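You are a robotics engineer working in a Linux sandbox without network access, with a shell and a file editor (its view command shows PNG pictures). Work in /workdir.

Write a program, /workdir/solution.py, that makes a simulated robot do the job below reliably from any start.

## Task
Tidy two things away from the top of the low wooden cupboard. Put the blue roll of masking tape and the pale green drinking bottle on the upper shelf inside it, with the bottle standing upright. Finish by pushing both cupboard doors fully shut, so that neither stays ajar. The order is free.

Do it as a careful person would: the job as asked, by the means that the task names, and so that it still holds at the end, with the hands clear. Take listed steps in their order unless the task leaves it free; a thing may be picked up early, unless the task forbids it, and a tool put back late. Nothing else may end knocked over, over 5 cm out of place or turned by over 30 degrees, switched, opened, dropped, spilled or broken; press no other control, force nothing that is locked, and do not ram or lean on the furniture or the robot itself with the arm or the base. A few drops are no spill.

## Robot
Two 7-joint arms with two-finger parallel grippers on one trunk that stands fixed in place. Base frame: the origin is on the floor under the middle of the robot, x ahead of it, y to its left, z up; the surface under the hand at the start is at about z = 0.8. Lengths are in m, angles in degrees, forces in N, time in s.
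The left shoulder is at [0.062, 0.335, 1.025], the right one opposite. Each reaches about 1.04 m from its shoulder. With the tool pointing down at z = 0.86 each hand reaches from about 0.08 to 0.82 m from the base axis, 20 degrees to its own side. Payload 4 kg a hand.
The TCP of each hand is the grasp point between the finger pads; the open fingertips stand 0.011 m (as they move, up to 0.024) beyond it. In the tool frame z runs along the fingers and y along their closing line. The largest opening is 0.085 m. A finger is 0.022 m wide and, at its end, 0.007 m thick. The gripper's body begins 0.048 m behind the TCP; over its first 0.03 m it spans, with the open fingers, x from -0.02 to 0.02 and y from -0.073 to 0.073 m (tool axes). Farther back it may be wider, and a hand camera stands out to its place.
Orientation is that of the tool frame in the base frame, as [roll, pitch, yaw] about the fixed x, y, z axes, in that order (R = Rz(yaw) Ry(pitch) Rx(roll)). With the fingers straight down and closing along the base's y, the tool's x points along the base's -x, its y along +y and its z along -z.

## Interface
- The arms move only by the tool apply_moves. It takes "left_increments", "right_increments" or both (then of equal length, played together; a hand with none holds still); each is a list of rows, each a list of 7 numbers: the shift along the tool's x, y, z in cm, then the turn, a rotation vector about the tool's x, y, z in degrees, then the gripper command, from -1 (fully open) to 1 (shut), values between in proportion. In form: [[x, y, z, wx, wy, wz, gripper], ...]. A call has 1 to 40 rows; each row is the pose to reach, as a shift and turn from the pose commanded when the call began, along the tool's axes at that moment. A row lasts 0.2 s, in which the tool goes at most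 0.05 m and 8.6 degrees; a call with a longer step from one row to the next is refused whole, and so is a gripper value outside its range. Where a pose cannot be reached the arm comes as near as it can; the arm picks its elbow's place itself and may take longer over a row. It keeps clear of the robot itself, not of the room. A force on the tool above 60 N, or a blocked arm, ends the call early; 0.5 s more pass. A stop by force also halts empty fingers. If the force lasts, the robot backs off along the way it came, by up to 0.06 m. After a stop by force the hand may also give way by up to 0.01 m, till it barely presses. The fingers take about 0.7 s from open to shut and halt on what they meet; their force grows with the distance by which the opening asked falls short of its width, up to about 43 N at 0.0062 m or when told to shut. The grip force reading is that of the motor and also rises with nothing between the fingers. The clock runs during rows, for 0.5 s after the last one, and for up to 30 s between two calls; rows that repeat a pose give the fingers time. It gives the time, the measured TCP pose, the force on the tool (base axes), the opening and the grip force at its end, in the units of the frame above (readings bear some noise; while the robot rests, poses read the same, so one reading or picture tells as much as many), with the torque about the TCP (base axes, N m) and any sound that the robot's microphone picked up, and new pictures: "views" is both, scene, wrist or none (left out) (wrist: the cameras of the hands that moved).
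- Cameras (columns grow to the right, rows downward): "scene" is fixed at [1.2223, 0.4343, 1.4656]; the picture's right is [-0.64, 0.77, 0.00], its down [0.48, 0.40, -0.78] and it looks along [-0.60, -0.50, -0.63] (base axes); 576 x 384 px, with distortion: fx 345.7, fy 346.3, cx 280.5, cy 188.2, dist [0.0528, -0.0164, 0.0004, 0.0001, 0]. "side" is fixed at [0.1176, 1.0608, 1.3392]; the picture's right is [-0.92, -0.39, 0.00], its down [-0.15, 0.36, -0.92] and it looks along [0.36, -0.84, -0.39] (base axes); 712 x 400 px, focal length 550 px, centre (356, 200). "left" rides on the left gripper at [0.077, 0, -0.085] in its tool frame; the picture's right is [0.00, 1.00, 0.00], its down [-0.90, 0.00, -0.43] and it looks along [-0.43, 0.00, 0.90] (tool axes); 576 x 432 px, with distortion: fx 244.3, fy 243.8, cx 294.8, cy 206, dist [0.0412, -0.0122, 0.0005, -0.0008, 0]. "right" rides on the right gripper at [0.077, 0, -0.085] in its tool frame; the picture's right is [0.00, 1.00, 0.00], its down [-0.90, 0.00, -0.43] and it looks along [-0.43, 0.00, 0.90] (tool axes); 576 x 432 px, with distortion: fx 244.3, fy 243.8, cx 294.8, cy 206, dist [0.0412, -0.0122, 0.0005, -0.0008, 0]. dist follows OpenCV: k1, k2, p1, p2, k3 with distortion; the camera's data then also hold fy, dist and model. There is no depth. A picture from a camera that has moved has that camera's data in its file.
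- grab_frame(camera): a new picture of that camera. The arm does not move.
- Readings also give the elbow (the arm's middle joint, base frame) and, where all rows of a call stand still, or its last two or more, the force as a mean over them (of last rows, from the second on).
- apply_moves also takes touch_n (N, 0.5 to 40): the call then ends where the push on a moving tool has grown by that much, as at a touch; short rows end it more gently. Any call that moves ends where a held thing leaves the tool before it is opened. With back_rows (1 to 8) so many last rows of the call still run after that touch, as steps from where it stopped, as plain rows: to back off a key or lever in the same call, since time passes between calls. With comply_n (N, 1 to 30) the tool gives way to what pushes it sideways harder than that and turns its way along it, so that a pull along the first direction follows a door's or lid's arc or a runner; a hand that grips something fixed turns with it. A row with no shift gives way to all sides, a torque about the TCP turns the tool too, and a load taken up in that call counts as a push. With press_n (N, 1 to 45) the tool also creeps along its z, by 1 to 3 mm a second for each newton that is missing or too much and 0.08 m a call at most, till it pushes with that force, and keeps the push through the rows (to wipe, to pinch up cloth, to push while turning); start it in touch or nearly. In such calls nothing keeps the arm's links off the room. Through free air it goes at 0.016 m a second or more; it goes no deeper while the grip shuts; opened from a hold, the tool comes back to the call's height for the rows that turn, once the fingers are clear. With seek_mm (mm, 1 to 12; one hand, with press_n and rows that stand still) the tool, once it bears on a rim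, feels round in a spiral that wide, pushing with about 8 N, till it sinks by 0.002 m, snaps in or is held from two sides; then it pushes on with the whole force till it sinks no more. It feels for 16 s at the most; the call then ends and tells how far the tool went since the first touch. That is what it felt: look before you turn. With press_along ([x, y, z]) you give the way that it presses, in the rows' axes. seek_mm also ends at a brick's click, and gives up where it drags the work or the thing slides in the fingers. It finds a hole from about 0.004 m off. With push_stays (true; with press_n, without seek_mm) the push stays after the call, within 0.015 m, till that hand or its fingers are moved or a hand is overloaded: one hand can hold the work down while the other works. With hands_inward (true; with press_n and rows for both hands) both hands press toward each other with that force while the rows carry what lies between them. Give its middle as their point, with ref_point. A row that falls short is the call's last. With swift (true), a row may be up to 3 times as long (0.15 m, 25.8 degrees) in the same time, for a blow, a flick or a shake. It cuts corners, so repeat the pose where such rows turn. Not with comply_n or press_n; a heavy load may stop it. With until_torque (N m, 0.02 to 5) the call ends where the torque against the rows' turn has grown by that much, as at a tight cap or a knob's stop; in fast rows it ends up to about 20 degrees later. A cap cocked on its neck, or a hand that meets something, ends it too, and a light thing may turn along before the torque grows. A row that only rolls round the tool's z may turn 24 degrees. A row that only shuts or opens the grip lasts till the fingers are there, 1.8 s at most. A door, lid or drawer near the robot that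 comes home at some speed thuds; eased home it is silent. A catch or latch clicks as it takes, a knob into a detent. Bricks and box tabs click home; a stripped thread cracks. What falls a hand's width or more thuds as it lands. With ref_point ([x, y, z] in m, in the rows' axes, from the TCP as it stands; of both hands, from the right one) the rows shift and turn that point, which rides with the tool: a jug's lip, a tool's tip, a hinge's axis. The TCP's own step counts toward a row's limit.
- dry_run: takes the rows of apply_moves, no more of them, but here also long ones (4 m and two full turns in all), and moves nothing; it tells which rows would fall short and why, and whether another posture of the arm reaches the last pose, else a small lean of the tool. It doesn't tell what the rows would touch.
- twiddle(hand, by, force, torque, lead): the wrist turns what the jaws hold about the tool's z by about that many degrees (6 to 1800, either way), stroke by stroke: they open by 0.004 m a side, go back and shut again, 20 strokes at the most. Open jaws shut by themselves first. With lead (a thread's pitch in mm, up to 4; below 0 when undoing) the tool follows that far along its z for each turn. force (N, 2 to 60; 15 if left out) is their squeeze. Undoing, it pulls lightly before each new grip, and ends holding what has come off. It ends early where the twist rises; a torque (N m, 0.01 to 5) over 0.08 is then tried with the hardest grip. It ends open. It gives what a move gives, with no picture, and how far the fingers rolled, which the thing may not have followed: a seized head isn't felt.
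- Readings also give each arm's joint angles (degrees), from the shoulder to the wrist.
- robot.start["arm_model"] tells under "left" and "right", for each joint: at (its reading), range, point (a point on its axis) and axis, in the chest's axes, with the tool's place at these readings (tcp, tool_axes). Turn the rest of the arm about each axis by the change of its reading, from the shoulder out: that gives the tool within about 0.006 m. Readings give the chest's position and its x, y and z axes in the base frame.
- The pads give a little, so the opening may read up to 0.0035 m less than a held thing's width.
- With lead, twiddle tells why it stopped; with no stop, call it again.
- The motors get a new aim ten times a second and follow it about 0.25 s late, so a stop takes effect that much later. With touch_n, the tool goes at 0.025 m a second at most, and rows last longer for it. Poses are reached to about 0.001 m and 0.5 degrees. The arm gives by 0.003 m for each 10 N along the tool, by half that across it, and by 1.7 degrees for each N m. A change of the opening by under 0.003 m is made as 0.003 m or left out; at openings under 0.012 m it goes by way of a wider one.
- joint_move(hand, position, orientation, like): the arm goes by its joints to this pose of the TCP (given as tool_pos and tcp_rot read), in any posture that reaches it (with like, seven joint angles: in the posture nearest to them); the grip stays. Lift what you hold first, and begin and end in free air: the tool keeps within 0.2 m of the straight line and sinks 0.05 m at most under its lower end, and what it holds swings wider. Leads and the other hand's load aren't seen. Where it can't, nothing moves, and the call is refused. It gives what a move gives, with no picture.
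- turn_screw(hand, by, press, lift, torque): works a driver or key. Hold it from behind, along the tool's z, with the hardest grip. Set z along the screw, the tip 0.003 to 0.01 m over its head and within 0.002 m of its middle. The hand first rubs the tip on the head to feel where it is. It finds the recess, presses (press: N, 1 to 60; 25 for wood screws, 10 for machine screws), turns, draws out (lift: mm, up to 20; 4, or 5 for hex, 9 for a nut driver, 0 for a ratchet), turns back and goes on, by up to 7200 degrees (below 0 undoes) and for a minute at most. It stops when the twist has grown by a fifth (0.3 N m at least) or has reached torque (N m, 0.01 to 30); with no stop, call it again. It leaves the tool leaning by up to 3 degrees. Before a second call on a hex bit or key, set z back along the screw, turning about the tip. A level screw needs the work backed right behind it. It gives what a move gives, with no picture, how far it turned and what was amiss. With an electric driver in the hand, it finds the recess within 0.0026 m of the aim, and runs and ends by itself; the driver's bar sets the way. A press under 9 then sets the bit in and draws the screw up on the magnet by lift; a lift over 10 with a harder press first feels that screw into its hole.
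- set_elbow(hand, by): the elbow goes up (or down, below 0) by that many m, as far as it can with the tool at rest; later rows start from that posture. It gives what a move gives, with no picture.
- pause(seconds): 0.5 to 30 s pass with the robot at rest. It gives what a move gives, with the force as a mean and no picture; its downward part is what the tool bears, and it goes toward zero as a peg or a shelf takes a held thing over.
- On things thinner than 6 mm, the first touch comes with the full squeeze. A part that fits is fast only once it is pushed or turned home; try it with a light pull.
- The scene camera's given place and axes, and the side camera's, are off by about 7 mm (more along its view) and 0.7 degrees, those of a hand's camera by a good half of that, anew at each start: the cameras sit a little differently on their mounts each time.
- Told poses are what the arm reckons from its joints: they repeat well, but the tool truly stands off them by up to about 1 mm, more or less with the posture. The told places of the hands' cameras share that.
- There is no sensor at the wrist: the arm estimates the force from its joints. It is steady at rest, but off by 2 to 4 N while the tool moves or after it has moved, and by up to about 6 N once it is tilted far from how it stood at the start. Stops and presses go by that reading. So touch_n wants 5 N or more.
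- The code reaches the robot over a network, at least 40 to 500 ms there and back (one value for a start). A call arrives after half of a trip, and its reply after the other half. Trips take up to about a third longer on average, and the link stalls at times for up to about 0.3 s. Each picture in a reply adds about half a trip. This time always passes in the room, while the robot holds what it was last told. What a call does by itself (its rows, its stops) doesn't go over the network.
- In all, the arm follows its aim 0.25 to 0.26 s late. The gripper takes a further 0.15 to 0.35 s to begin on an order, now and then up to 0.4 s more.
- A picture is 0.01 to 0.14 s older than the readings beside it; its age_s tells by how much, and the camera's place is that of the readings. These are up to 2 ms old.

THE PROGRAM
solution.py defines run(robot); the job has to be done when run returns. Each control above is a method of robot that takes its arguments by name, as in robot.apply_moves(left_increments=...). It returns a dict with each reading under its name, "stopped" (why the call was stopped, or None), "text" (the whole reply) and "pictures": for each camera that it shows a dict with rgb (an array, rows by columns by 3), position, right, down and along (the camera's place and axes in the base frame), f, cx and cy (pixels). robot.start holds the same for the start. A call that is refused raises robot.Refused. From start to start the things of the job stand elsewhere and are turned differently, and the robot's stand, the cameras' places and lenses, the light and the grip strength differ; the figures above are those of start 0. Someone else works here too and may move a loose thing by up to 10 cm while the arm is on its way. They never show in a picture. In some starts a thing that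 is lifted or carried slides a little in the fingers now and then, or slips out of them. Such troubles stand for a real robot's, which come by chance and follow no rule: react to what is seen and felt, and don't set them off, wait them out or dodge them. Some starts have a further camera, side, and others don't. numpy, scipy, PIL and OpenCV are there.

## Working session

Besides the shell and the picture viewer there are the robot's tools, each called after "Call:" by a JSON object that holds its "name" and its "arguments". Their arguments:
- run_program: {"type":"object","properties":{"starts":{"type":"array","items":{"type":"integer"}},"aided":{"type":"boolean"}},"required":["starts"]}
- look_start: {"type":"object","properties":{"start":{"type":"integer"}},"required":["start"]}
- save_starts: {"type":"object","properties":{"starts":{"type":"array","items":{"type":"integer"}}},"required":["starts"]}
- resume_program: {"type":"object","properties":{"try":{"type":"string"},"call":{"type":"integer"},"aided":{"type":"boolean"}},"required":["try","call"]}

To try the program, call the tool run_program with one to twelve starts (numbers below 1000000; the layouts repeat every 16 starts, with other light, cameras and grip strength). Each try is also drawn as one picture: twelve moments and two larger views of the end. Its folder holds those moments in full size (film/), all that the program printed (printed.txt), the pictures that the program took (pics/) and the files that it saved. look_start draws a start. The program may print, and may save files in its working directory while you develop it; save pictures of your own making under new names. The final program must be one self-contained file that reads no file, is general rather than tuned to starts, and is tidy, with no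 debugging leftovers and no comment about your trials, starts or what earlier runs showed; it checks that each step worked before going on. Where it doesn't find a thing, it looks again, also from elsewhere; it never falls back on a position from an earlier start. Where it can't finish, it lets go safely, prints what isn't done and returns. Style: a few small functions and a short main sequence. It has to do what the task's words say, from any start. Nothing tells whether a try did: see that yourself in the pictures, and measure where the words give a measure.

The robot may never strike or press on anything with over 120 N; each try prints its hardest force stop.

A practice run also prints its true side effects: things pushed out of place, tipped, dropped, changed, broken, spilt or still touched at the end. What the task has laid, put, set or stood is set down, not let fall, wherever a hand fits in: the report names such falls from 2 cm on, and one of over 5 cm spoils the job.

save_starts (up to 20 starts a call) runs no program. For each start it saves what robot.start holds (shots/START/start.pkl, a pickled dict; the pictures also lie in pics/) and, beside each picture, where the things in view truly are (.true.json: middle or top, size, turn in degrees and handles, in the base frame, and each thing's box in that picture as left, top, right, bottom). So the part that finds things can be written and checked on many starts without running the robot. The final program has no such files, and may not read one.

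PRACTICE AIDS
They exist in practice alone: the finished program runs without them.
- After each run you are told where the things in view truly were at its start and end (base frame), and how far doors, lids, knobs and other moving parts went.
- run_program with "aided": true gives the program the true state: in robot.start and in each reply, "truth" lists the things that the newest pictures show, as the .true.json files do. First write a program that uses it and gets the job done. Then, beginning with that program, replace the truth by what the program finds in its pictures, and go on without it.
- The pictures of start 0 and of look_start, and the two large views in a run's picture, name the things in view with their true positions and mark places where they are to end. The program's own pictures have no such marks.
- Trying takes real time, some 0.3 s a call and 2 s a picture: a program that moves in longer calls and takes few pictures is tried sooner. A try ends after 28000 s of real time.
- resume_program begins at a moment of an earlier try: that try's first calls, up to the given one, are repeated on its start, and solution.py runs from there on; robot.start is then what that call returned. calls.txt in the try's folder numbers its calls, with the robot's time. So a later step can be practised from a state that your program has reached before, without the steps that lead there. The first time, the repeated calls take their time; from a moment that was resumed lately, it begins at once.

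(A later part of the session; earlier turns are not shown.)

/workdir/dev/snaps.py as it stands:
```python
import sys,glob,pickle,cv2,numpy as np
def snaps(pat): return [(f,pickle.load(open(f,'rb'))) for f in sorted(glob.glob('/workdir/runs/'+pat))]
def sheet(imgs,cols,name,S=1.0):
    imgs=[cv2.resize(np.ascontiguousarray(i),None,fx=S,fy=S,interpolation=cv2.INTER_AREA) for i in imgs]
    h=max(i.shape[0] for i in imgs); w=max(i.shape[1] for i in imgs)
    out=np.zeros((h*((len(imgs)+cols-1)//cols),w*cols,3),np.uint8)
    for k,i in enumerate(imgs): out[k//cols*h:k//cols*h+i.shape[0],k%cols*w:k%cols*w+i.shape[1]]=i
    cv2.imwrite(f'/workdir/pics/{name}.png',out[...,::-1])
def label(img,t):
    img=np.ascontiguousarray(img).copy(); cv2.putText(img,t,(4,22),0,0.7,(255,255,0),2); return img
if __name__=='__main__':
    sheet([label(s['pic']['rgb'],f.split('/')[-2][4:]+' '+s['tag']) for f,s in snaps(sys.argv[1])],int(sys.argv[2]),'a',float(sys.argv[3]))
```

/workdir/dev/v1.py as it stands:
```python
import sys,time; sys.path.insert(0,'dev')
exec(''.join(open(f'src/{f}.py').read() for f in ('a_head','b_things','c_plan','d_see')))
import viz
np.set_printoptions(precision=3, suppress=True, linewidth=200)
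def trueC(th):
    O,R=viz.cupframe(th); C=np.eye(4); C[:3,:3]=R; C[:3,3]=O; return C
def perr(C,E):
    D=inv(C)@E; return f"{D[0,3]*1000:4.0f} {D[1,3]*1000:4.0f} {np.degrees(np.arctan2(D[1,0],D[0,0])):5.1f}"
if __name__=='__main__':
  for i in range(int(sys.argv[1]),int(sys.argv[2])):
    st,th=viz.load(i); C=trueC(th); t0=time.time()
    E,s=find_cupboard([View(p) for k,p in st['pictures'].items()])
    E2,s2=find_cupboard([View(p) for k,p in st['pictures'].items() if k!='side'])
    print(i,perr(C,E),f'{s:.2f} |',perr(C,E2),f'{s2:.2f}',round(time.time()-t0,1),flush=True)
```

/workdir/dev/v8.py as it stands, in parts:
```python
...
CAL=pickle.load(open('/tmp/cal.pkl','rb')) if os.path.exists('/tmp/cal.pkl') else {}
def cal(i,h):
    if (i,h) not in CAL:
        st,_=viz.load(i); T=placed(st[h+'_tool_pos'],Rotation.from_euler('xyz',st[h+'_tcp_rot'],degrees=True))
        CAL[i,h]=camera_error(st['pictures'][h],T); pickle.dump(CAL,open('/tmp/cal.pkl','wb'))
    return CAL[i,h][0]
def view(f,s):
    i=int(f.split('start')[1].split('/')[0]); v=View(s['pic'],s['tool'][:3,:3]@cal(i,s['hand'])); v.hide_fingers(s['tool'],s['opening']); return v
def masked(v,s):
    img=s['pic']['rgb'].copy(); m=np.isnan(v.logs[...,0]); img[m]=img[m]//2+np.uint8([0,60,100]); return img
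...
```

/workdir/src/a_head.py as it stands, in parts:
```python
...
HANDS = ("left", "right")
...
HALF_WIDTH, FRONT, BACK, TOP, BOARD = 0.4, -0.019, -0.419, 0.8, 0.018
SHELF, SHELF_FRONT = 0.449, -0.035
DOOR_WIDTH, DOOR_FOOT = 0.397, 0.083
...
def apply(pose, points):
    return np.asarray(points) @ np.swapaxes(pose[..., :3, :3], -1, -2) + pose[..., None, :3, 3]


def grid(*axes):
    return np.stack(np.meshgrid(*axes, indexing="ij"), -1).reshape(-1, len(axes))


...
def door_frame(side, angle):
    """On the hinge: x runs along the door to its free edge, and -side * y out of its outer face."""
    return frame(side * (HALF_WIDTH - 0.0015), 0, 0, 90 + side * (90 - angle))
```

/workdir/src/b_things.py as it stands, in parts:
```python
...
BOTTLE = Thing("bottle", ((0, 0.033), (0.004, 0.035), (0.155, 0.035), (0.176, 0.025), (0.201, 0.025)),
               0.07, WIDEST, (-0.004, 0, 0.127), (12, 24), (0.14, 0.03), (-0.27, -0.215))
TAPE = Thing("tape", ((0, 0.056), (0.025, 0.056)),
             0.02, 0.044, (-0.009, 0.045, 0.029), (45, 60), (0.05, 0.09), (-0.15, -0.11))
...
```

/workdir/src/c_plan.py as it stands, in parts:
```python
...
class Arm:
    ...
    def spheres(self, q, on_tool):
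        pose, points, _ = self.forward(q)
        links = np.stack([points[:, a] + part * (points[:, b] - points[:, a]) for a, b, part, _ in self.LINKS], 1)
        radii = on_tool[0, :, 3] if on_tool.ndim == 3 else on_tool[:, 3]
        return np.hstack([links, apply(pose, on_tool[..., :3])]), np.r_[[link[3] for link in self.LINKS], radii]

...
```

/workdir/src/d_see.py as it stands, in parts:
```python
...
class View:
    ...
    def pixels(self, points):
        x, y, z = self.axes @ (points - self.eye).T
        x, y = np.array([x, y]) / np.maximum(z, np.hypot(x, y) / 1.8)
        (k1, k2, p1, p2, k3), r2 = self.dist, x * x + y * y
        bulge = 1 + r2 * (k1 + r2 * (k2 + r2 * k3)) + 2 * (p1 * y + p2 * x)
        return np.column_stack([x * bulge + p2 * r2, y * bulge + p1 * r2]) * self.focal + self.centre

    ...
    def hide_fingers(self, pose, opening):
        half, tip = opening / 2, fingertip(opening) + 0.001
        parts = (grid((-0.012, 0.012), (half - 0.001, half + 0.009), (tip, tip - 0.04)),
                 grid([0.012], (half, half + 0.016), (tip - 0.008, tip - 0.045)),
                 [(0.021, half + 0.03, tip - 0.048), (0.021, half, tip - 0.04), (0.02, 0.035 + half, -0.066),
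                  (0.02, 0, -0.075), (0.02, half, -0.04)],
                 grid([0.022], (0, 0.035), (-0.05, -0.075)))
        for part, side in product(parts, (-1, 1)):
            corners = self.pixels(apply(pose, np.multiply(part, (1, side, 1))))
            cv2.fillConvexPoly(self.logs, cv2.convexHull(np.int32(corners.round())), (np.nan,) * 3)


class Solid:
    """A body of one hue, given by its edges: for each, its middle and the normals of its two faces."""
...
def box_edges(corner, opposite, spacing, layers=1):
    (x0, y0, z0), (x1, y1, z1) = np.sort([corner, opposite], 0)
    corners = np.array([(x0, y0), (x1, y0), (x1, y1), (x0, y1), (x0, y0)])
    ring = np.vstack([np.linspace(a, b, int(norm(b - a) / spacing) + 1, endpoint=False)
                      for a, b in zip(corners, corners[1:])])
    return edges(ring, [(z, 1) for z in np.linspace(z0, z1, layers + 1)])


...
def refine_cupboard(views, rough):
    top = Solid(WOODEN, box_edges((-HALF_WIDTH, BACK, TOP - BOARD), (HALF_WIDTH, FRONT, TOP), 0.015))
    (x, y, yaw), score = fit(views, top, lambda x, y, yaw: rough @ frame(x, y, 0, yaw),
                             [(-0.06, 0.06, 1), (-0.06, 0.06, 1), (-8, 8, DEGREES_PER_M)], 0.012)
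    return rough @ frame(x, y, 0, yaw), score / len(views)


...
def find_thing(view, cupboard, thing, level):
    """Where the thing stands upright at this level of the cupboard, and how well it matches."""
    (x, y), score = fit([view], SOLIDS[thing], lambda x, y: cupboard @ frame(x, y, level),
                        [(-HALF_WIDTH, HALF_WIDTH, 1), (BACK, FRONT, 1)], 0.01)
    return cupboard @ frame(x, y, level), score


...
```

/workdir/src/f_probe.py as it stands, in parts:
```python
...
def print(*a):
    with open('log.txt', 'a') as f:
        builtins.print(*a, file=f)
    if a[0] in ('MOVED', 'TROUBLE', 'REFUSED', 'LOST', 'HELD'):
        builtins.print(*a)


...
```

View /workdir/pics/a.png

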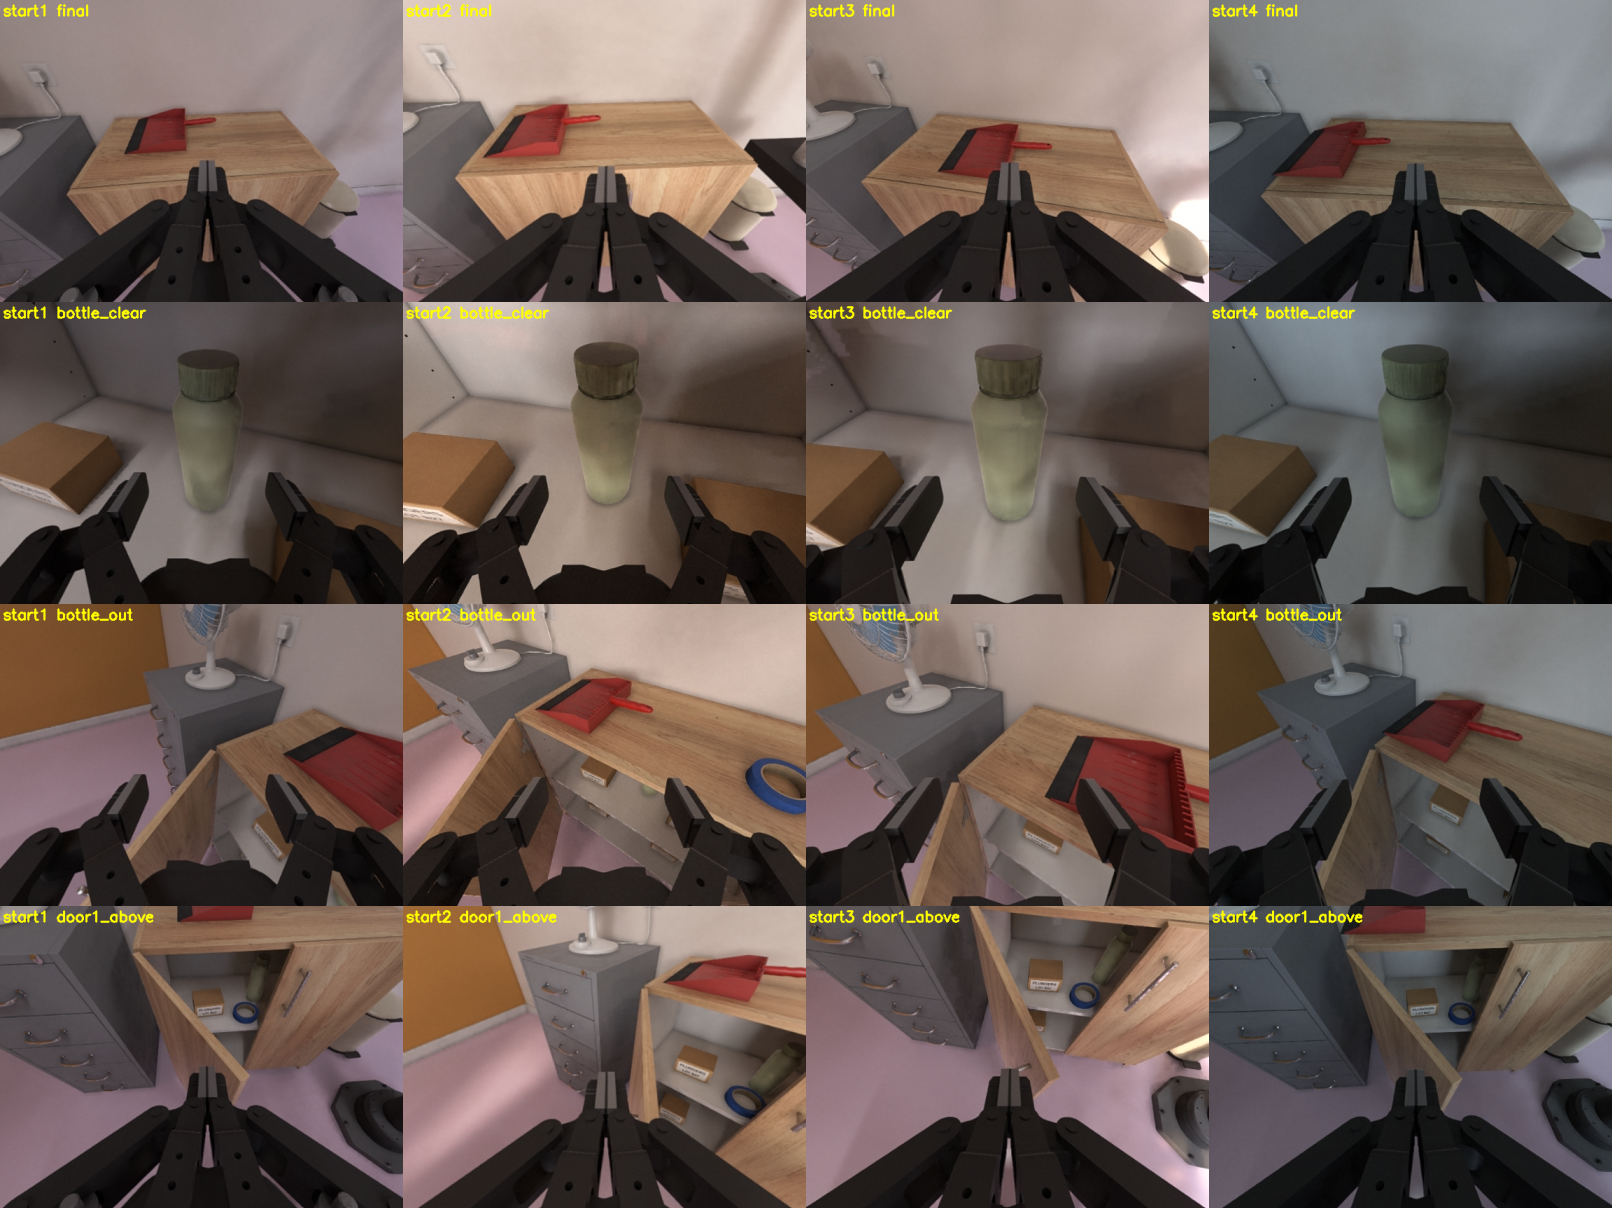

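```bash
cd /workdir && cat > dev/w4.py <<'E'
import sys; sys.argv=sys.argv[:1]
exec(open('dev/v8.py').read())
import warnings; warnings.simplefilter('ignore')
N={'bottle':(BOTTLE,'green drinking bottle'),'tape':(TAPE,'masking tape')}
def tint(v,C,thing,P,level):
    h=SOLIDS[thing].hue
    inside=np.nanmedian(v.hue(h,apply(P,thing.spheres()[:,:3])))
    ground=np.nanmedian(v.hue(h,apply(C,grid(np.linspace(-.38,.38,30),np.linspace(BACK,FRONT,15),[level]))))
    return inside,ground
for k,(thing,name) in N.items():
  for tag,level in (('overview',TOP),(k+'_above',TOP),(k+'_grasp',TOP),(k+'_clear',SHELF),(k+'_out',TOP),('final',TOP)):
    out=[]
    for f,s in snaps(f'01[23]_*/snap*{tag}.pkl'):
        v=view(f,s); P,sc=find_thing(v,s['cupboard'],thing,level)
        t=s['truth'].get(name); e=norm(P[:2,3]-t['centre'][:2])*1000 if t else -1
        a,b=tint(v,s['cupboard'],thing,P,level)
        out.append(f"{sc:.2f}/{e:.0f}/{a:.2f}/{a-b:.2f}")
    print(k,tag,*out,flush=True)
for f,s in snaps('012_*/snap*final.pkl')+snaps('012_*/snap*overview.pkl'):
    v=view(f,s); C=s['cupboard']
    wood=np.nanmedian(v.hue(WOODEN,apply(C,grid(np.linspace(-.38,.38,30),np.linspace(BACK,FRONT,15),[TOP]))))
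    print(f.split('/')[-2],s['tag'],round(wood,2),[np.nanpercentile(v.hue(WOODEN,apply(C,grid(side*np.linspace(.08,.25,20),[FRONT],np.linspace(.72,.77,10))))-wood,[10,25,50]) for side in (-1,1)])
E
OMP_NUM_THREADS=1 python3 dev/w4.py
```

```text
bottle overview 0.89/3/0.16/0.19 0.76/3/0.19/0.17 0.77/9/0.18/0.18 0.82/4/0.25/0.18 0.80/5/0.19/0.17 0.74/5/0.16/0.14 0.73/4/0.20/0.18 0.84/6/0.19/0.20 0.78/7/0.17/0.19 0.71/8/0.20/0.14 0.87/0/0.22/0.19 0.81/4/0.14/0.16 0.84/6/0.23/0.19 0.86/4/0.18/0.15 0.76/4/0.20/0.16 0.87/2/0.20/0.21
bottle bottle_above 0.83/3/0.17/0.19 0.75/2/0.19/0.18 0.77/4/0.18/0.19 0.77/1/0.27/0.19 0.77/2/0.19/0.18 0.74/4/0.19/0.16 0.73/2/0.22/0.19 0.80/3/0.17/0.17 0.80/3/0.20/0.22 0.73/3/0.20/0.17 0.82/4/0.22/0.19 0.76/2/0.17/0.18 0.74/4/0.20/0.19 0.87/4/0.18/0.17 0.78/4/0.18/0.17 0.80/1/0.19/0.18
bottle bottle_grasp 0.66/2/0.18/0.01 0.66/3/0.20/0.18 0.41/10/0.18/-0.01 0.71/2/0.27/0.17 0.53/2/0.20/0.17 0.69/3/0.22/0.18 0.64/0/0.22/0.07 0.67/1/0.20/0.18 0.72/2/0.21/-0.01 0.63/4/0.21/0.12 0.71/1/0.24/0.17 0.58/2/0.21/0.21 0.59/2/0.21/0.20 0.72/3/0.21/0.16 0.65/2/0.21/0.19 0.56/2/0.22/0.20
bottle bottle_clear 0.57/3/0.15/0.20 0.66/3/0.15/0.18 0.52/2/0.16/0.21 0.70/2/0.25/0.21 0.65/2/0.16/0.18 0.62/4/0.21/0.22 0.65/0/0.20/0.20 0.51/5/0.17/0.19 0.66/3/0.20/0.20 0.66/3/0.16/0.16 0.68/2/0.11/0.16 0.57/4/0.17/0.18 0.59/4/0.18/0.20 0.64/3/0.16/0.20 0.67/2/0.19/0.21
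bottle bottle_out 0.22/307/-0.03/0.05 0.40/259/0.04/0.05 0.46/64/nan/nan 0.29/226/0.02/-0.03 0.38/191/-0.04/-0.04 0.26/427/-0.05/-0.04 0.40/145/-0.03/-0.00 0.56/108/0.00/0.06 0.40/60/0.04/0.03 0.12/334/0.04/-0.00 0.42/236/-0.04/0.60 0.30/147/-0.04/-0.03 0.32/178/-0.06/-0.05 0.41/234/0.04/0.04 0.33/289/-0.01/0.00
bottle final 0.34/180/-0.09/-0.06 0.30/184/-0.04/-0.06 0.32/186/-0.26/-0.25 0.30/210/0.01/-0.05 0.32/103/-0.03/-0.05 0.32/224/-0.08/-0.10 0.31/136/-0.03/-0.05
tape overview 0.95/4/0.13/0.27 0.95/7/0.12/0.28 0.24/329/-0.16/-0.01 0.93/10/0.17/0.27 0.46/13/-0.05/0.09 0.93/6/0.08/0.27 0.79/7/0.16/0.30 0.83/7/0.11/0.27 0.83/9/0.14/0.29 0.93/9/0.15/0.33 0.89/6/0.09/0.25 0.30/9/-0.07/0.09 0.86/15/0.14/0.32 0.97/4/0.10/0.27 0.97/4/0.10/0.25 0.94/4/0.12/0.27
tape tape_above 0.92/3/0.13/0.28 0.97/2/0.06/0.24 0.93/4/0.12/0.26 0.92/1/0.16/0.26 0.92/3/0.10/0.24 0.93/2/0.07/0.22 0.95/3/0.12/0.26 0.94/3/0.04/0.21 0.94/1/0.10/0.24 0.92/4/0.11/0.26 0.95/2/0.08/0.26 0.92/6/0.18/0.31 0.95/2/0.07/0.24 0.91/3/-0.02/0.17 0.93/2/0.09/0.26 0.95/3/0.10/0.25 0.93/1/0.11/0.27 0.90/0/0.08/0.23
tape tape_grasp 0.81/3/0.12/0.27 0.88/2/0.07/0.24 0.63/4/0.06/0.12 0.88/1/0.11/0.20 0.81/3/0.06/0.17 0.86/1/-0.10/0.05 0.87/1/0.03/0.16 0.84/3/0.08/0.23 0.86/1/0.04/0.21 0.89/3/0.06/0.18 0.86/0/0.02/0.19 0.85/2/-0.03/0.15 0.83/3/0.06/0.23 0.87/2/0.06/0.22 0.84/2/-0.09/0.05
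tape tape_clear 0.81/3/-0.06/-0.02 0.87/2/-0.07/0.01 0.75/3/-0.03/0.02 0.86/2/-0.05/-0.04 0.87/2/-0.05/0.01 0.85/1/-0.02/0.06 0.84/1/-0.08/-0.04 0.77/4/-0.06/0.00 0.84/1/-0.06/0.03 0.86/2/-0.02/0.02 0.85/1/-0.10/-0.01 0.88/3/-0.08/0.02 0.83/4/-0.09/-0.01 0.84/3/-0.08/-0.02 0.85/1/-0.03/0.03
tape tape_out 0.42/282/-0.02/0.12 0.16/135/-0.16/0.01 0.43/187/-0.06/0.09 0.27/119/-0.11/-0.01 0.33/183/-0.14/0.01 0.16/141/-0.14/0.03 0.22/208/-0.22/-0.07 0.21/204/-0.20/-0.01 0.28/241/nan/nan 0.28/194/nan/nan 0.18/213/-0.18/-0.00 0.39/232/-0.21/-0.02 0.12/81/-0.14/0.03 0.15/118/-0.14/0.02 0.37/225/-0.14/0.01
tape final 0.33/310/-0.05/0.09 0.27/95/-0.17/-0.01 0.29/89/-0.16/-0.00 0.28/119/-0.11/-0.01 0.34/5/-0.16/-0.01 0.27/119/-0.20/-0.01 0.34/51/-0.15/-0.01
012_start1 final 0.36 [array([-0.078, -0.056, -0.048]), array([-0.033, -0.03 , -0.024])]
012_start2 final 0.4 [array([-0.115, -0.089, -0.072]), array([-0.048, -0.042, -0.029])]
012_start3 final 0.38 [array([nan, nan, nan], dtype=float32), array([-0.031, -0.027, -0.023])]
012_start4 final 0.27 [array([-0.036, -0.029, -0.026]), array([-0.039, -0.037, -0.032])]
012_start5 final 0.37 [array([-0.132, -0.113, -0.1  ]), array([-0.04 , -0.033, -0.026])]
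012_start54 final 0.48 [array([-0.081, -0.078, -0.068]), array([-0.077, -0.072, -0.066])]
012_start57 final 0.37 [array([-0.053, -0.042, -0.025]), array([-0.045, -0.04 , -0.033])]
012_start1 overview 0.35 [array([-0.261, -0.146,  0.119]), array([-0.292, -0.26 ,  0.073])]
012_start2 overview 0.4 [array([-0.206, -0.186, -0.153]), array([-0.265, -0.244, -0.223])]
012_start3 overview 0.38 [array([-0.286, -0.22 ,  0.104]), array([-0.293,  0.091,  0.107])]
012_start4 overview 0.27 [array([-0.241, -0.019,  0.18 ]), array([-0.17 ,  0.11 ,  0.122])]
012_start5 overview 0.38 [array([-0.146,  0.012,  0.218]), array([-0.272, -0.262,  0.121])]
012_start54 overview 0.48 [array([-0.193,  0.123,  0.186]), array([0.092, 0.128, 0.135])]
012_start57 overview 0.36 [array([-0.252, -0.221,  0.152]), array([-0.011,  0.117,  0.128])]
012_start7 overview 0.41 [array([-0.21 ,  0.202,  0.233]), array([-0.178,  0.145,  0.156])]
```

```bash
cd /workdir && cat > dev/w5.py <<'E'
import sys; sys.argv=sys.argv[:1]
exec(open('dev/v8.py').read())
def door_angle2(view, cupboard, side,zmin,xmin):
    e=box_edges((0, 0, DOOR_FOOT), (DOOR_WIDTH, side * BOARD, TOP - 0.002), 0.01, 30)
    door = Solid(WOODEN, e[:,(e[0,:,2]>zmin)&(e[0,:,0]>xmin)])
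    (angle,), score = fit([view], door, lambda angle: cupboard @ door_frame(side, angle), [(0, 100, DEGREES_PER_M)], 0.008)
    return angle, score
for f,s in snaps('012_*/snap*final.pkl')+snaps('01[23]_*/snap*overview.pkl')+snaps('01[12]_*/snap*door*_above.pkl'):
    v=view(f,s); C=s['cupboard']
    if 'door' not in s['tag']: C,_=refine_cupboard([v],C)
    print(f.split('/')[-2][4:].ljust(8),s['tag'][:8].ljust(8),'||'.join(' '.join('%5.1f %.2f'%door_angle2(v,C,side,*p) for side in (-1,1)) for p in ((0,-1),(0.79,0.1),(0.6,0.1))))
E
OMP_NUM_THREADS=1 python3 dev/w5.py
```

```text
start1   final     -1.2 0.21  44.0 0.29|| 38.1 0.38  44.0 0.55|| 38.1 0.34  44.0 0.48
start2   final     17.4 0.19  39.3 0.37|| 39.3 0.39  41.4 0.74|| 39.3 0.35  41.4 0.66
start3   final     38.4 0.12  28.1 0.35|| 83.7 0.07  28.1 0.77|| 83.7 0.05  28.1 0.69
start4   final     -0.6 0.05  32.1 0.34|| 53.5 0.21  32.1 0.67|| 53.5 0.18  32.1 0.59
start5   final     27.1 0.14  38.5 0.33|| 39.5 0.42  41.0 0.61|| 39.5 0.38  41.0 0.53
start54  final     -1.2 0.08  36.1 0.31|| 46.6 0.28  36.8 0.56|| 46.6 0.25  36.8 0.49
start57  final     38.5 0.16  26.7 0.35|| 41.2 0.13  28.6 0.79|| 41.2 0.11  28.6 0.71
start1   overview  56.7 0.28  47.9 0.13||  7.8 0.40   8.9 0.36||  7.8 0.30   9.1 0.25
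start2   overview  56.9 0.33  56.1 0.39|| 56.9 0.53  58.4 0.34|| 56.9 0.46  40.0 0.33
start3   overview  23.6 0.06  62.2 0.35|| 23.6 0.15  17.2 0.19|| 23.6 0.13  51.6 0.15
start4   overview   3.6 0.12  56.3 0.29||  3.6 0.25  30.3 0.21||  3.6 0.18  30.3 0.18
start5   overview  57.6 0.31  55.5 0.20|| 57.9 0.45   8.7 0.35|| 57.9 0.38   8.8 0.27
start54  overview  54.6 0.11  63.8 0.15||  5.4 0.33   5.6 0.18||  5.4 0.25   5.6 0.12
start57  overview   5.7 0.10  68.1 0.35||  5.7 0.26  58.6 0.27||  5.7 0.20  58.6 0.22
start7   overview  22.4 0.10  52.6 0.23||  4.5 0.27   4.4 0.27||  4.5 0.20   4.4 0.18
start11  overview  60.3 0.37  57.0 0.58|| 60.5 0.55  57.0 0.90|| 60.5 0.48  57.0 0.82
start13  overview  58.0 0.51  57.3 0.43|| 59.9 0.89  59.3 0.82|| 59.9 0.81  59.3 0.75
start14  overview  59.4 0.45  62.5 0.57|| 42.5 0.59  62.5 0.78|| 59.4 0.53  62.5 0.72
start15  overview  60.6 0.61  59.0 0.55|| 60.9 0.91  59.0 0.79|| 60.9 0.84  59.0 0.71
start16  overview  57.8 0.55  60.5 0.49|| 59.3 0.81  60.1 0.67|| 57.8 0.73  60.1 0.60
start17  overview  59.6 0.38  60.5 0.58|| 59.9 0.50  60.6 0.80|| 64.2 0.43  60.6 0.73
start18  overview  62.5 0.47  59.8 0.60|| 59.6 0.63  59.8 0.85|| 62.4 0.57  59.8 0.78
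start8   overview  60.6 0.40  60.3 0.54|| 57.1 0.65  64.0 0.75|| 57.1 0.57  64.0 0.68
start0   door-1_a  59.1 0.79  60.4 0.57|| 59.1 0.91  -1.2 0.00|| 60.2 0.88  -1.2 0.00
start0   door1_ab  -0.3 0.24  61.2 0.56|| -1.2 0.00  61.1 0.90||  3.3 0.09  61.1 0.83
start1   door-1_a  60.5 0.76  61.5 0.60|| 60.9 0.93  -1.2 0.00|| 60.9 0.91  17.4 0.05
start1   door-1_a  60.3 0.79  61.7 0.60|| 60.9 0.93  -1.2 0.00|| 60.9 0.91  17.2 0.03
start1   door1_ab  -1.2 0.60  60.6 0.67|| 33.4 0.25  60.9 0.89|| 34.7 0.30  60.6 0.83
start2   door-1_a  60.0 0.72  61.8 0.75|| 60.6 0.90  -1.2 0.00|| 60.1 0.90  58.5 0.33
start2   door1_ab   0.1 0.25  61.1 0.55|| -1.2 0.00  61.1 0.89||  0.8 0.11  61.1 0.82
start3   door-1_a  59.5 0.62  61.5 0.58|| 59.5 0.92  -0.1 0.07|| 59.5 0.86  33.5 0.39
start3   door1_ab   1.8 0.65  59.7 0.69|| 21.6 0.06  59.5 0.86|| -1.2 0.29  59.7 0.86
start4   door-1_a  61.2 0.50  11.7 0.21|| 61.2 0.75  -1.2 0.00|| 61.2 0.69  11.6 0.30
start4   door1_ab  -1.2 0.58  60.8 0.68||  1.3 0.12  60.8 0.91|| 16.6 0.20  60.8 0.87
start5   door-1_a  60.2 0.79  60.2 0.57|| 60.4 0.95  -1.2 0.00|| 60.6 0.94  -1.2 0.00
start5   door1_ab  -0.7 0.21  60.1 0.58|| -1.2 0.00  60.1 0.92||  3.6 0.04  60.1 0.85
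start54  door-1_a  59.7 0.76  59.2 0.58|| 60.0 0.93  -1.2 0.00|| 59.4 0.91  -1.2 0.00
start54  door1_ab  -1.2 0.60  60.5 0.56|| -1.2 0.00  60.5 0.76|| 18.1 0.25  60.5 0.70
start57  door-1_a  59.5 0.63  59.4 0.63|| 59.5 0.90  14.2 0.07|| 59.5 0.87  33.4 0.44
start57  door1_ab   0.3 0.71  59.7 0.68|| 21.8 0.08  59.9 0.82|| 32.0 0.33  59.8 0.84
```

```bash
cd /workdir && cat > dev/w6.py <<'E'
import sys; sys.argv=sys.argv[:1]
exec(open('dev/v8.py').read())
L=snaps('012_start2/snap*final.pkl')+snaps('012_start2/snap*tape_ready.pkl')+snaps('012_start2/snap*bottle_ready.pkl')+snaps('012_start2/snap*tape_out.pkl')
imgs=[]
for f,s in L:
    v=view(f,s); S=1.6
    s['pic']['rgb']=np.uint8(255*(s['pic']['rgb']/255)**0.6)
    img=cv2.resize(masked(v,s),None,fx=S,fy=S)
    for y in np.arange(0,.081,.01):
        cv2.polylines(img,[np.int32(v.pixels(apply(s['tool'],grid([0.012],[y],np.linspace(-.08,.02,11))))*S)],False,(255,255,0) if round(y*100)%5==0 else (0,200,0),1)
    for z in np.arange(-.08,.021,.01):
        cv2.polylines(img,[np.int32(v.pixels(apply(s['tool'],grid([0.012],np.linspace(0,.08,9),[z])))*S)],False,(255,255,0) if round(z*100)%5==0 else (0,200,0),1)
    imgs.append(img[300:])
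sheet(imgs,2,'a',1)
E
OMP_NUM_THREADS=1 python3 dev/w6.py
```

```text
(no output)
```

View /workdir/pics/a.png

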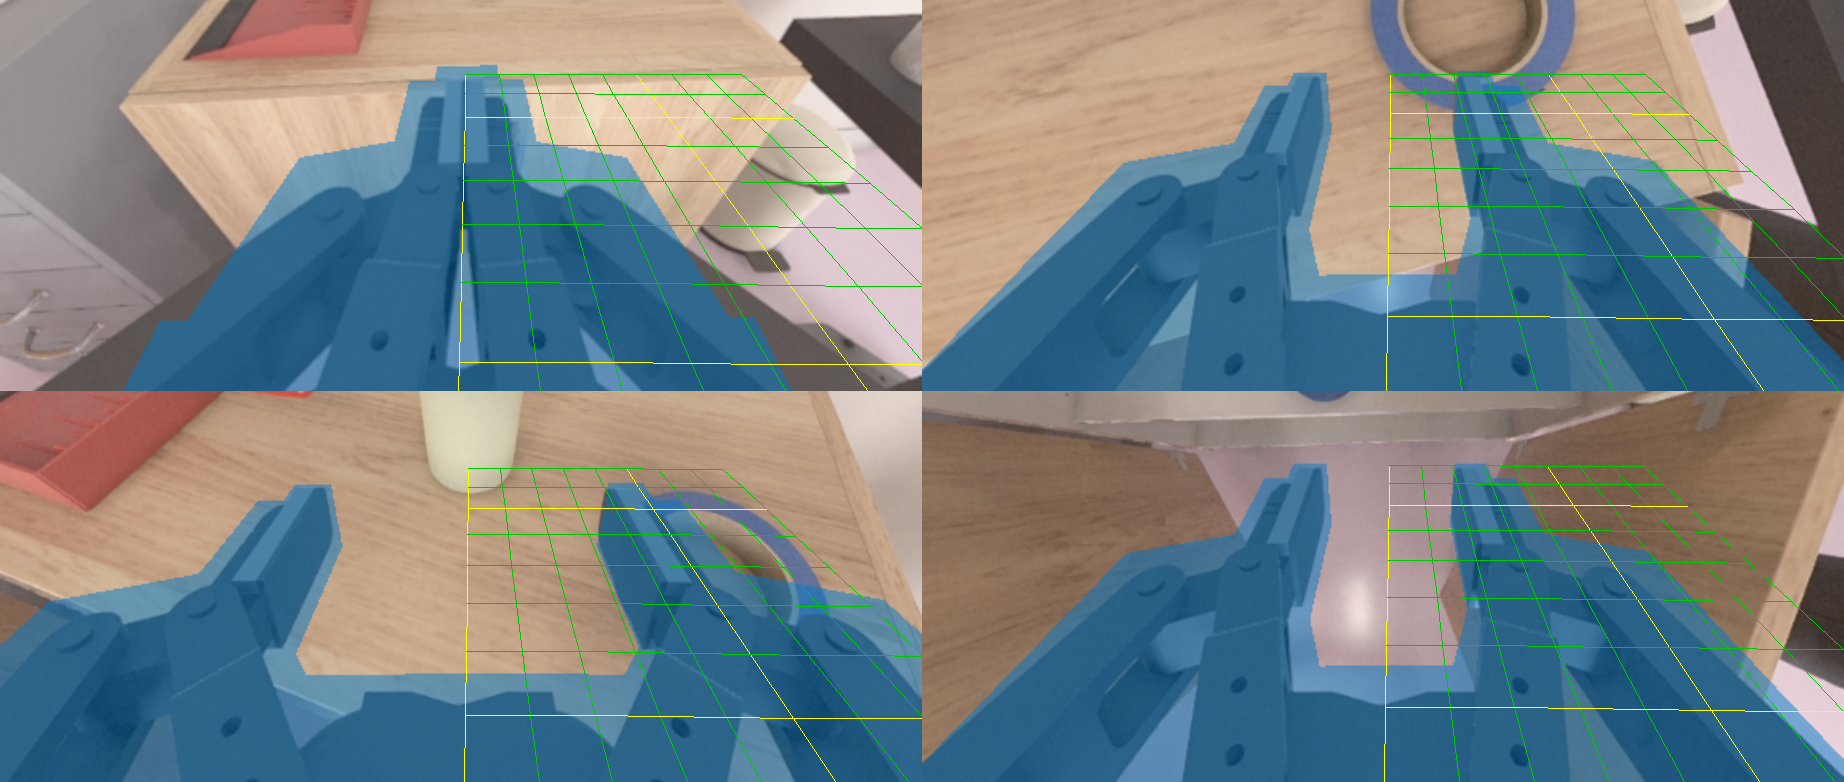

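```bash
cd /workdir && python3 - <<'E'
p='src/d_see.py'; s=open(p).read()
a=s.index("        parts = (grid((-0.012, 0.012)"); b=s.index("        for part, side in product(parts")
s=s[:a]+"""        parts = (grid((-0.012, 0.012), (half - 0.001, half + 0.009), (tip, tip - 0.04)),
                 grid([0.012], (half, half + 0.015), (tip - 0.008, tip - 0.045)),
                 [(0.012, half, tip - 0.04), (0.012, half + 0.032, tip - 0.042),
                  (0.012, 0.063 + half / 2, -0.056), (0.012, half - 0.004, -0.058)],
                 grid([0.012], (0, 0.05), (-0.046, -0.06)))
"""+s[b:]
open(p,'w').write(s)
E
OMP_NUM_THREADS=1 python3 dev/w6.py; sed -i "s/snaps('01\[23\]_\*\/snap\*overview.pkl')+snaps('01\[12\]_\*\/snap\*door\*_above.pkl')/snaps('013_*\/snap*overview.pkl')/" dev/w5.py; OMP_NUM_THREADS=1 python3 dev/w5.py
```

```text
start1   final     -1.2 0.18  43.8 0.25|| 38.2 0.42  43.8 0.39|| 38.2 0.37  43.8 0.33
start2   final     39.3 0.18  39.5 0.35|| 39.3 0.39  41.5 0.70|| 39.3 0.35  41.5 0.61
start3   final     38.4 0.08  28.2 0.33||  1.9 0.00  28.2 0.67||  1.9 0.00  28.2 0.59
start4   final     -0.5 0.04  32.1 0.31|| 57.2 0.14  32.0 0.54|| 57.2 0.11  32.0 0.46
start5   final     33.2 0.13  38.9 0.30|| 39.1 0.40  40.9 0.49|| 39.1 0.36  40.9 0.42
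start54  final     -1.2 0.08  36.2 0.30|| 36.5 0.19  36.2 0.49|| 36.5 0.16  36.2 0.42
start57  final     38.5 0.14  28.7 0.34||  0.3 0.03  28.7 0.72||  0.3 0.03  28.7 0.64
start11  overview  58.5 0.33  57.3 0.55|| 55.7 0.43  57.3 0.87|| 55.7 0.36  57.3 0.79
start13  overview  57.9 0.49  56.7 0.42|| 57.9 0.85  58.1 0.82|| 57.9 0.77  58.1 0.74
start14  overview  61.5 0.41  61.0 0.57|| 61.9 0.56  61.6 0.85|| 61.9 0.49  61.6 0.77
start15  overview  58.2 0.59  60.2 0.51|| 58.2 0.89  60.2 0.73|| 58.2 0.82  60.2 0.65
start16  overview  57.8 0.55  57.9 0.44|| 59.3 0.81  57.9 0.63|| 59.3 0.73  57.9 0.55
start17  overview  65.5 0.31  57.7 0.56|| 62.0 0.33  57.6 0.80|| 62.0 0.27  57.6 0.72
start18  overview  64.5 0.45  57.2 0.59|| 64.2 0.64  60.0 0.87|| 64.2 0.56  60.0 0.79
start8   overview  59.8 0.34  61.0 0.48|| 62.0 0.54  60.9 0.73|| 62.0 0.47  60.9 0.65
```

View /workdir/pics/a.png

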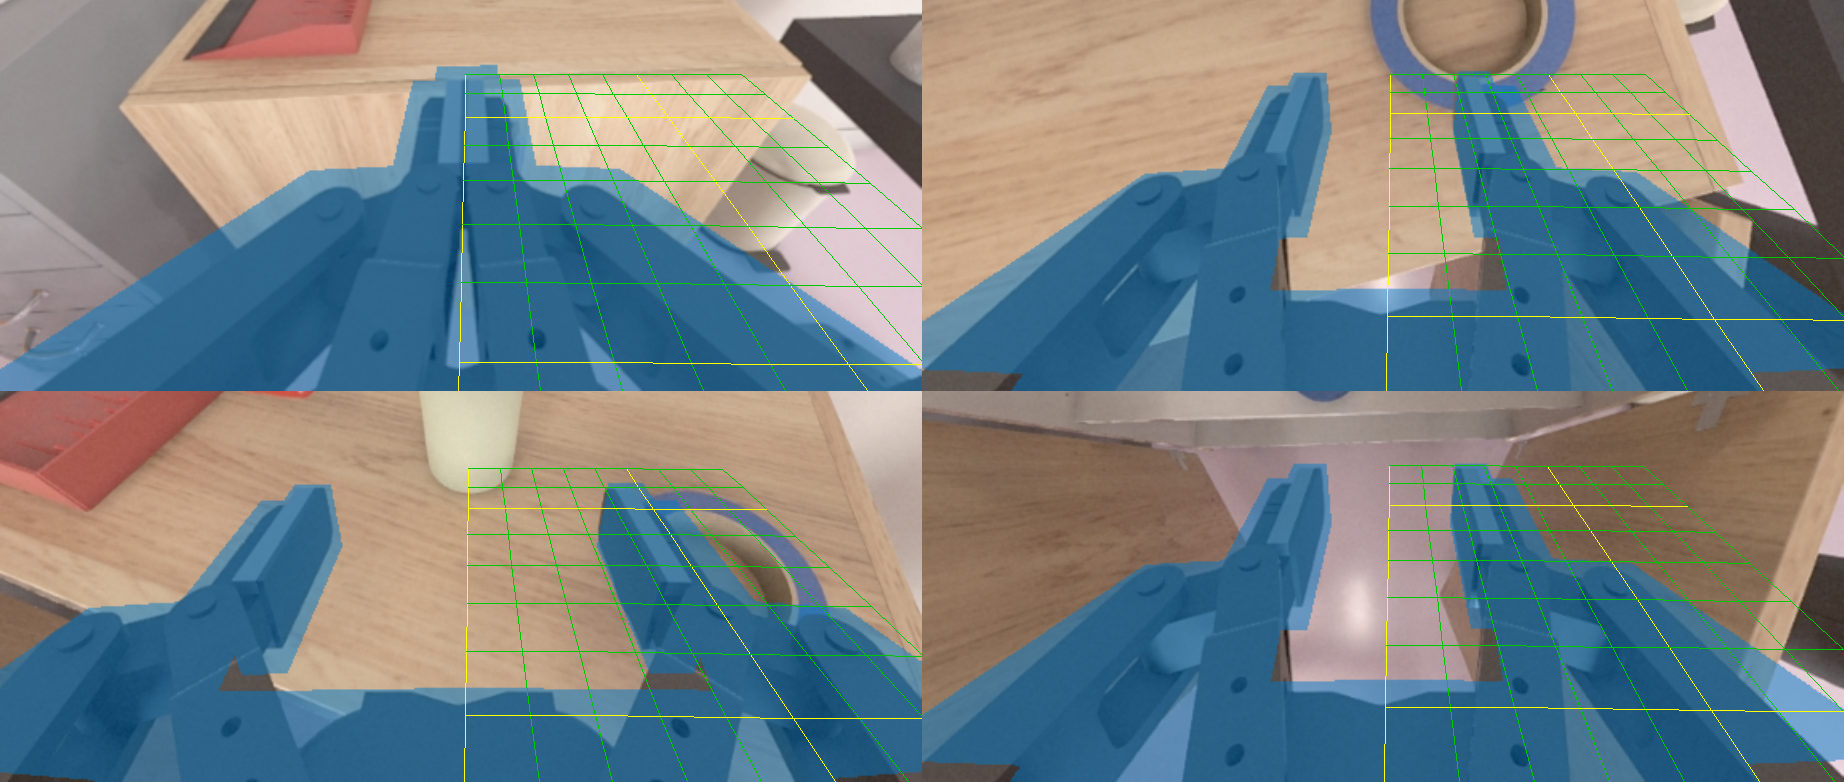

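```bash
cd /workdir && python3 - <<'E'
p='src/d_see.py'; s=open(p).read()
s=s.replace("(0.012, 0.063 + half / 2, -0.056), (0.012, half - 0.004, -0.058)],","(0.012, 0.063 + half / 2, -0.058), (0.012, half / 2, -0.058)],")
open(p,'w').write(s)
E
cat > dev/w7.py <<'E'
import sys; sys.argv=sys.argv[:1]
exec(open('dev/v8.py').read())
t0=time.time()
for i in range(76):
    for h in HANDS: cal(i,h)
print(time.time()-t0)
L=sorted(((round(float(s),2),k,np.round(e*1000,1).tolist()) for k,(e,s) in CAL.items()))
for l in L[:14]: print(l)
print(np.percentile([l[0] for l in L],[10,25,50,90]), np.std([l[2] for l in L],0), np.mean([l[2] for l in L],0))
E
OMP_NUM_THREADS=1 python3 dev/w7.py
```

```text
95.5481231212616
(0.66, (13, 'right'), [0.0, 1.1, -7.4])
(0.67, (46, 'right'), [0.2, -0.5, -4.2])
(0.69, (2, 'right'), [1.9, 2.2, -1.4])
(0.7, (31, 'right'), [-1.6, 1.0, 1.5])
(0.71, (64, 'left'), [-5.4, -1.9, -1.6])
(0.73, (16, 'right'), [0.2, -0.8, 3.5])
(0.73, (18, 'right'), [-0.9, -3.6, -2.4])
(0.73, (40, 'left'), [0.5, 2.4, -5.6])
(0.73, (63, 'right'), [2.4, -2.9, -2.0])
(0.74, (34, 'right'), [-4.2, -3.6, 6.6])
(0.74, (47, 'right'), [0.6, 1.4, -1.6])
(0.74, (50, 'left'), [0.6, -0.1, -2.1])
(0.74, (59, 'left'), [2.4, -4.5, -3.8])
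(0.74, (71, 'right'), [3.6, 3.0, -4.0])
[0.75 0.77 0.8  0.83] [2.799 2.453 4.528] [-1.594 -0.096  1.474]
```

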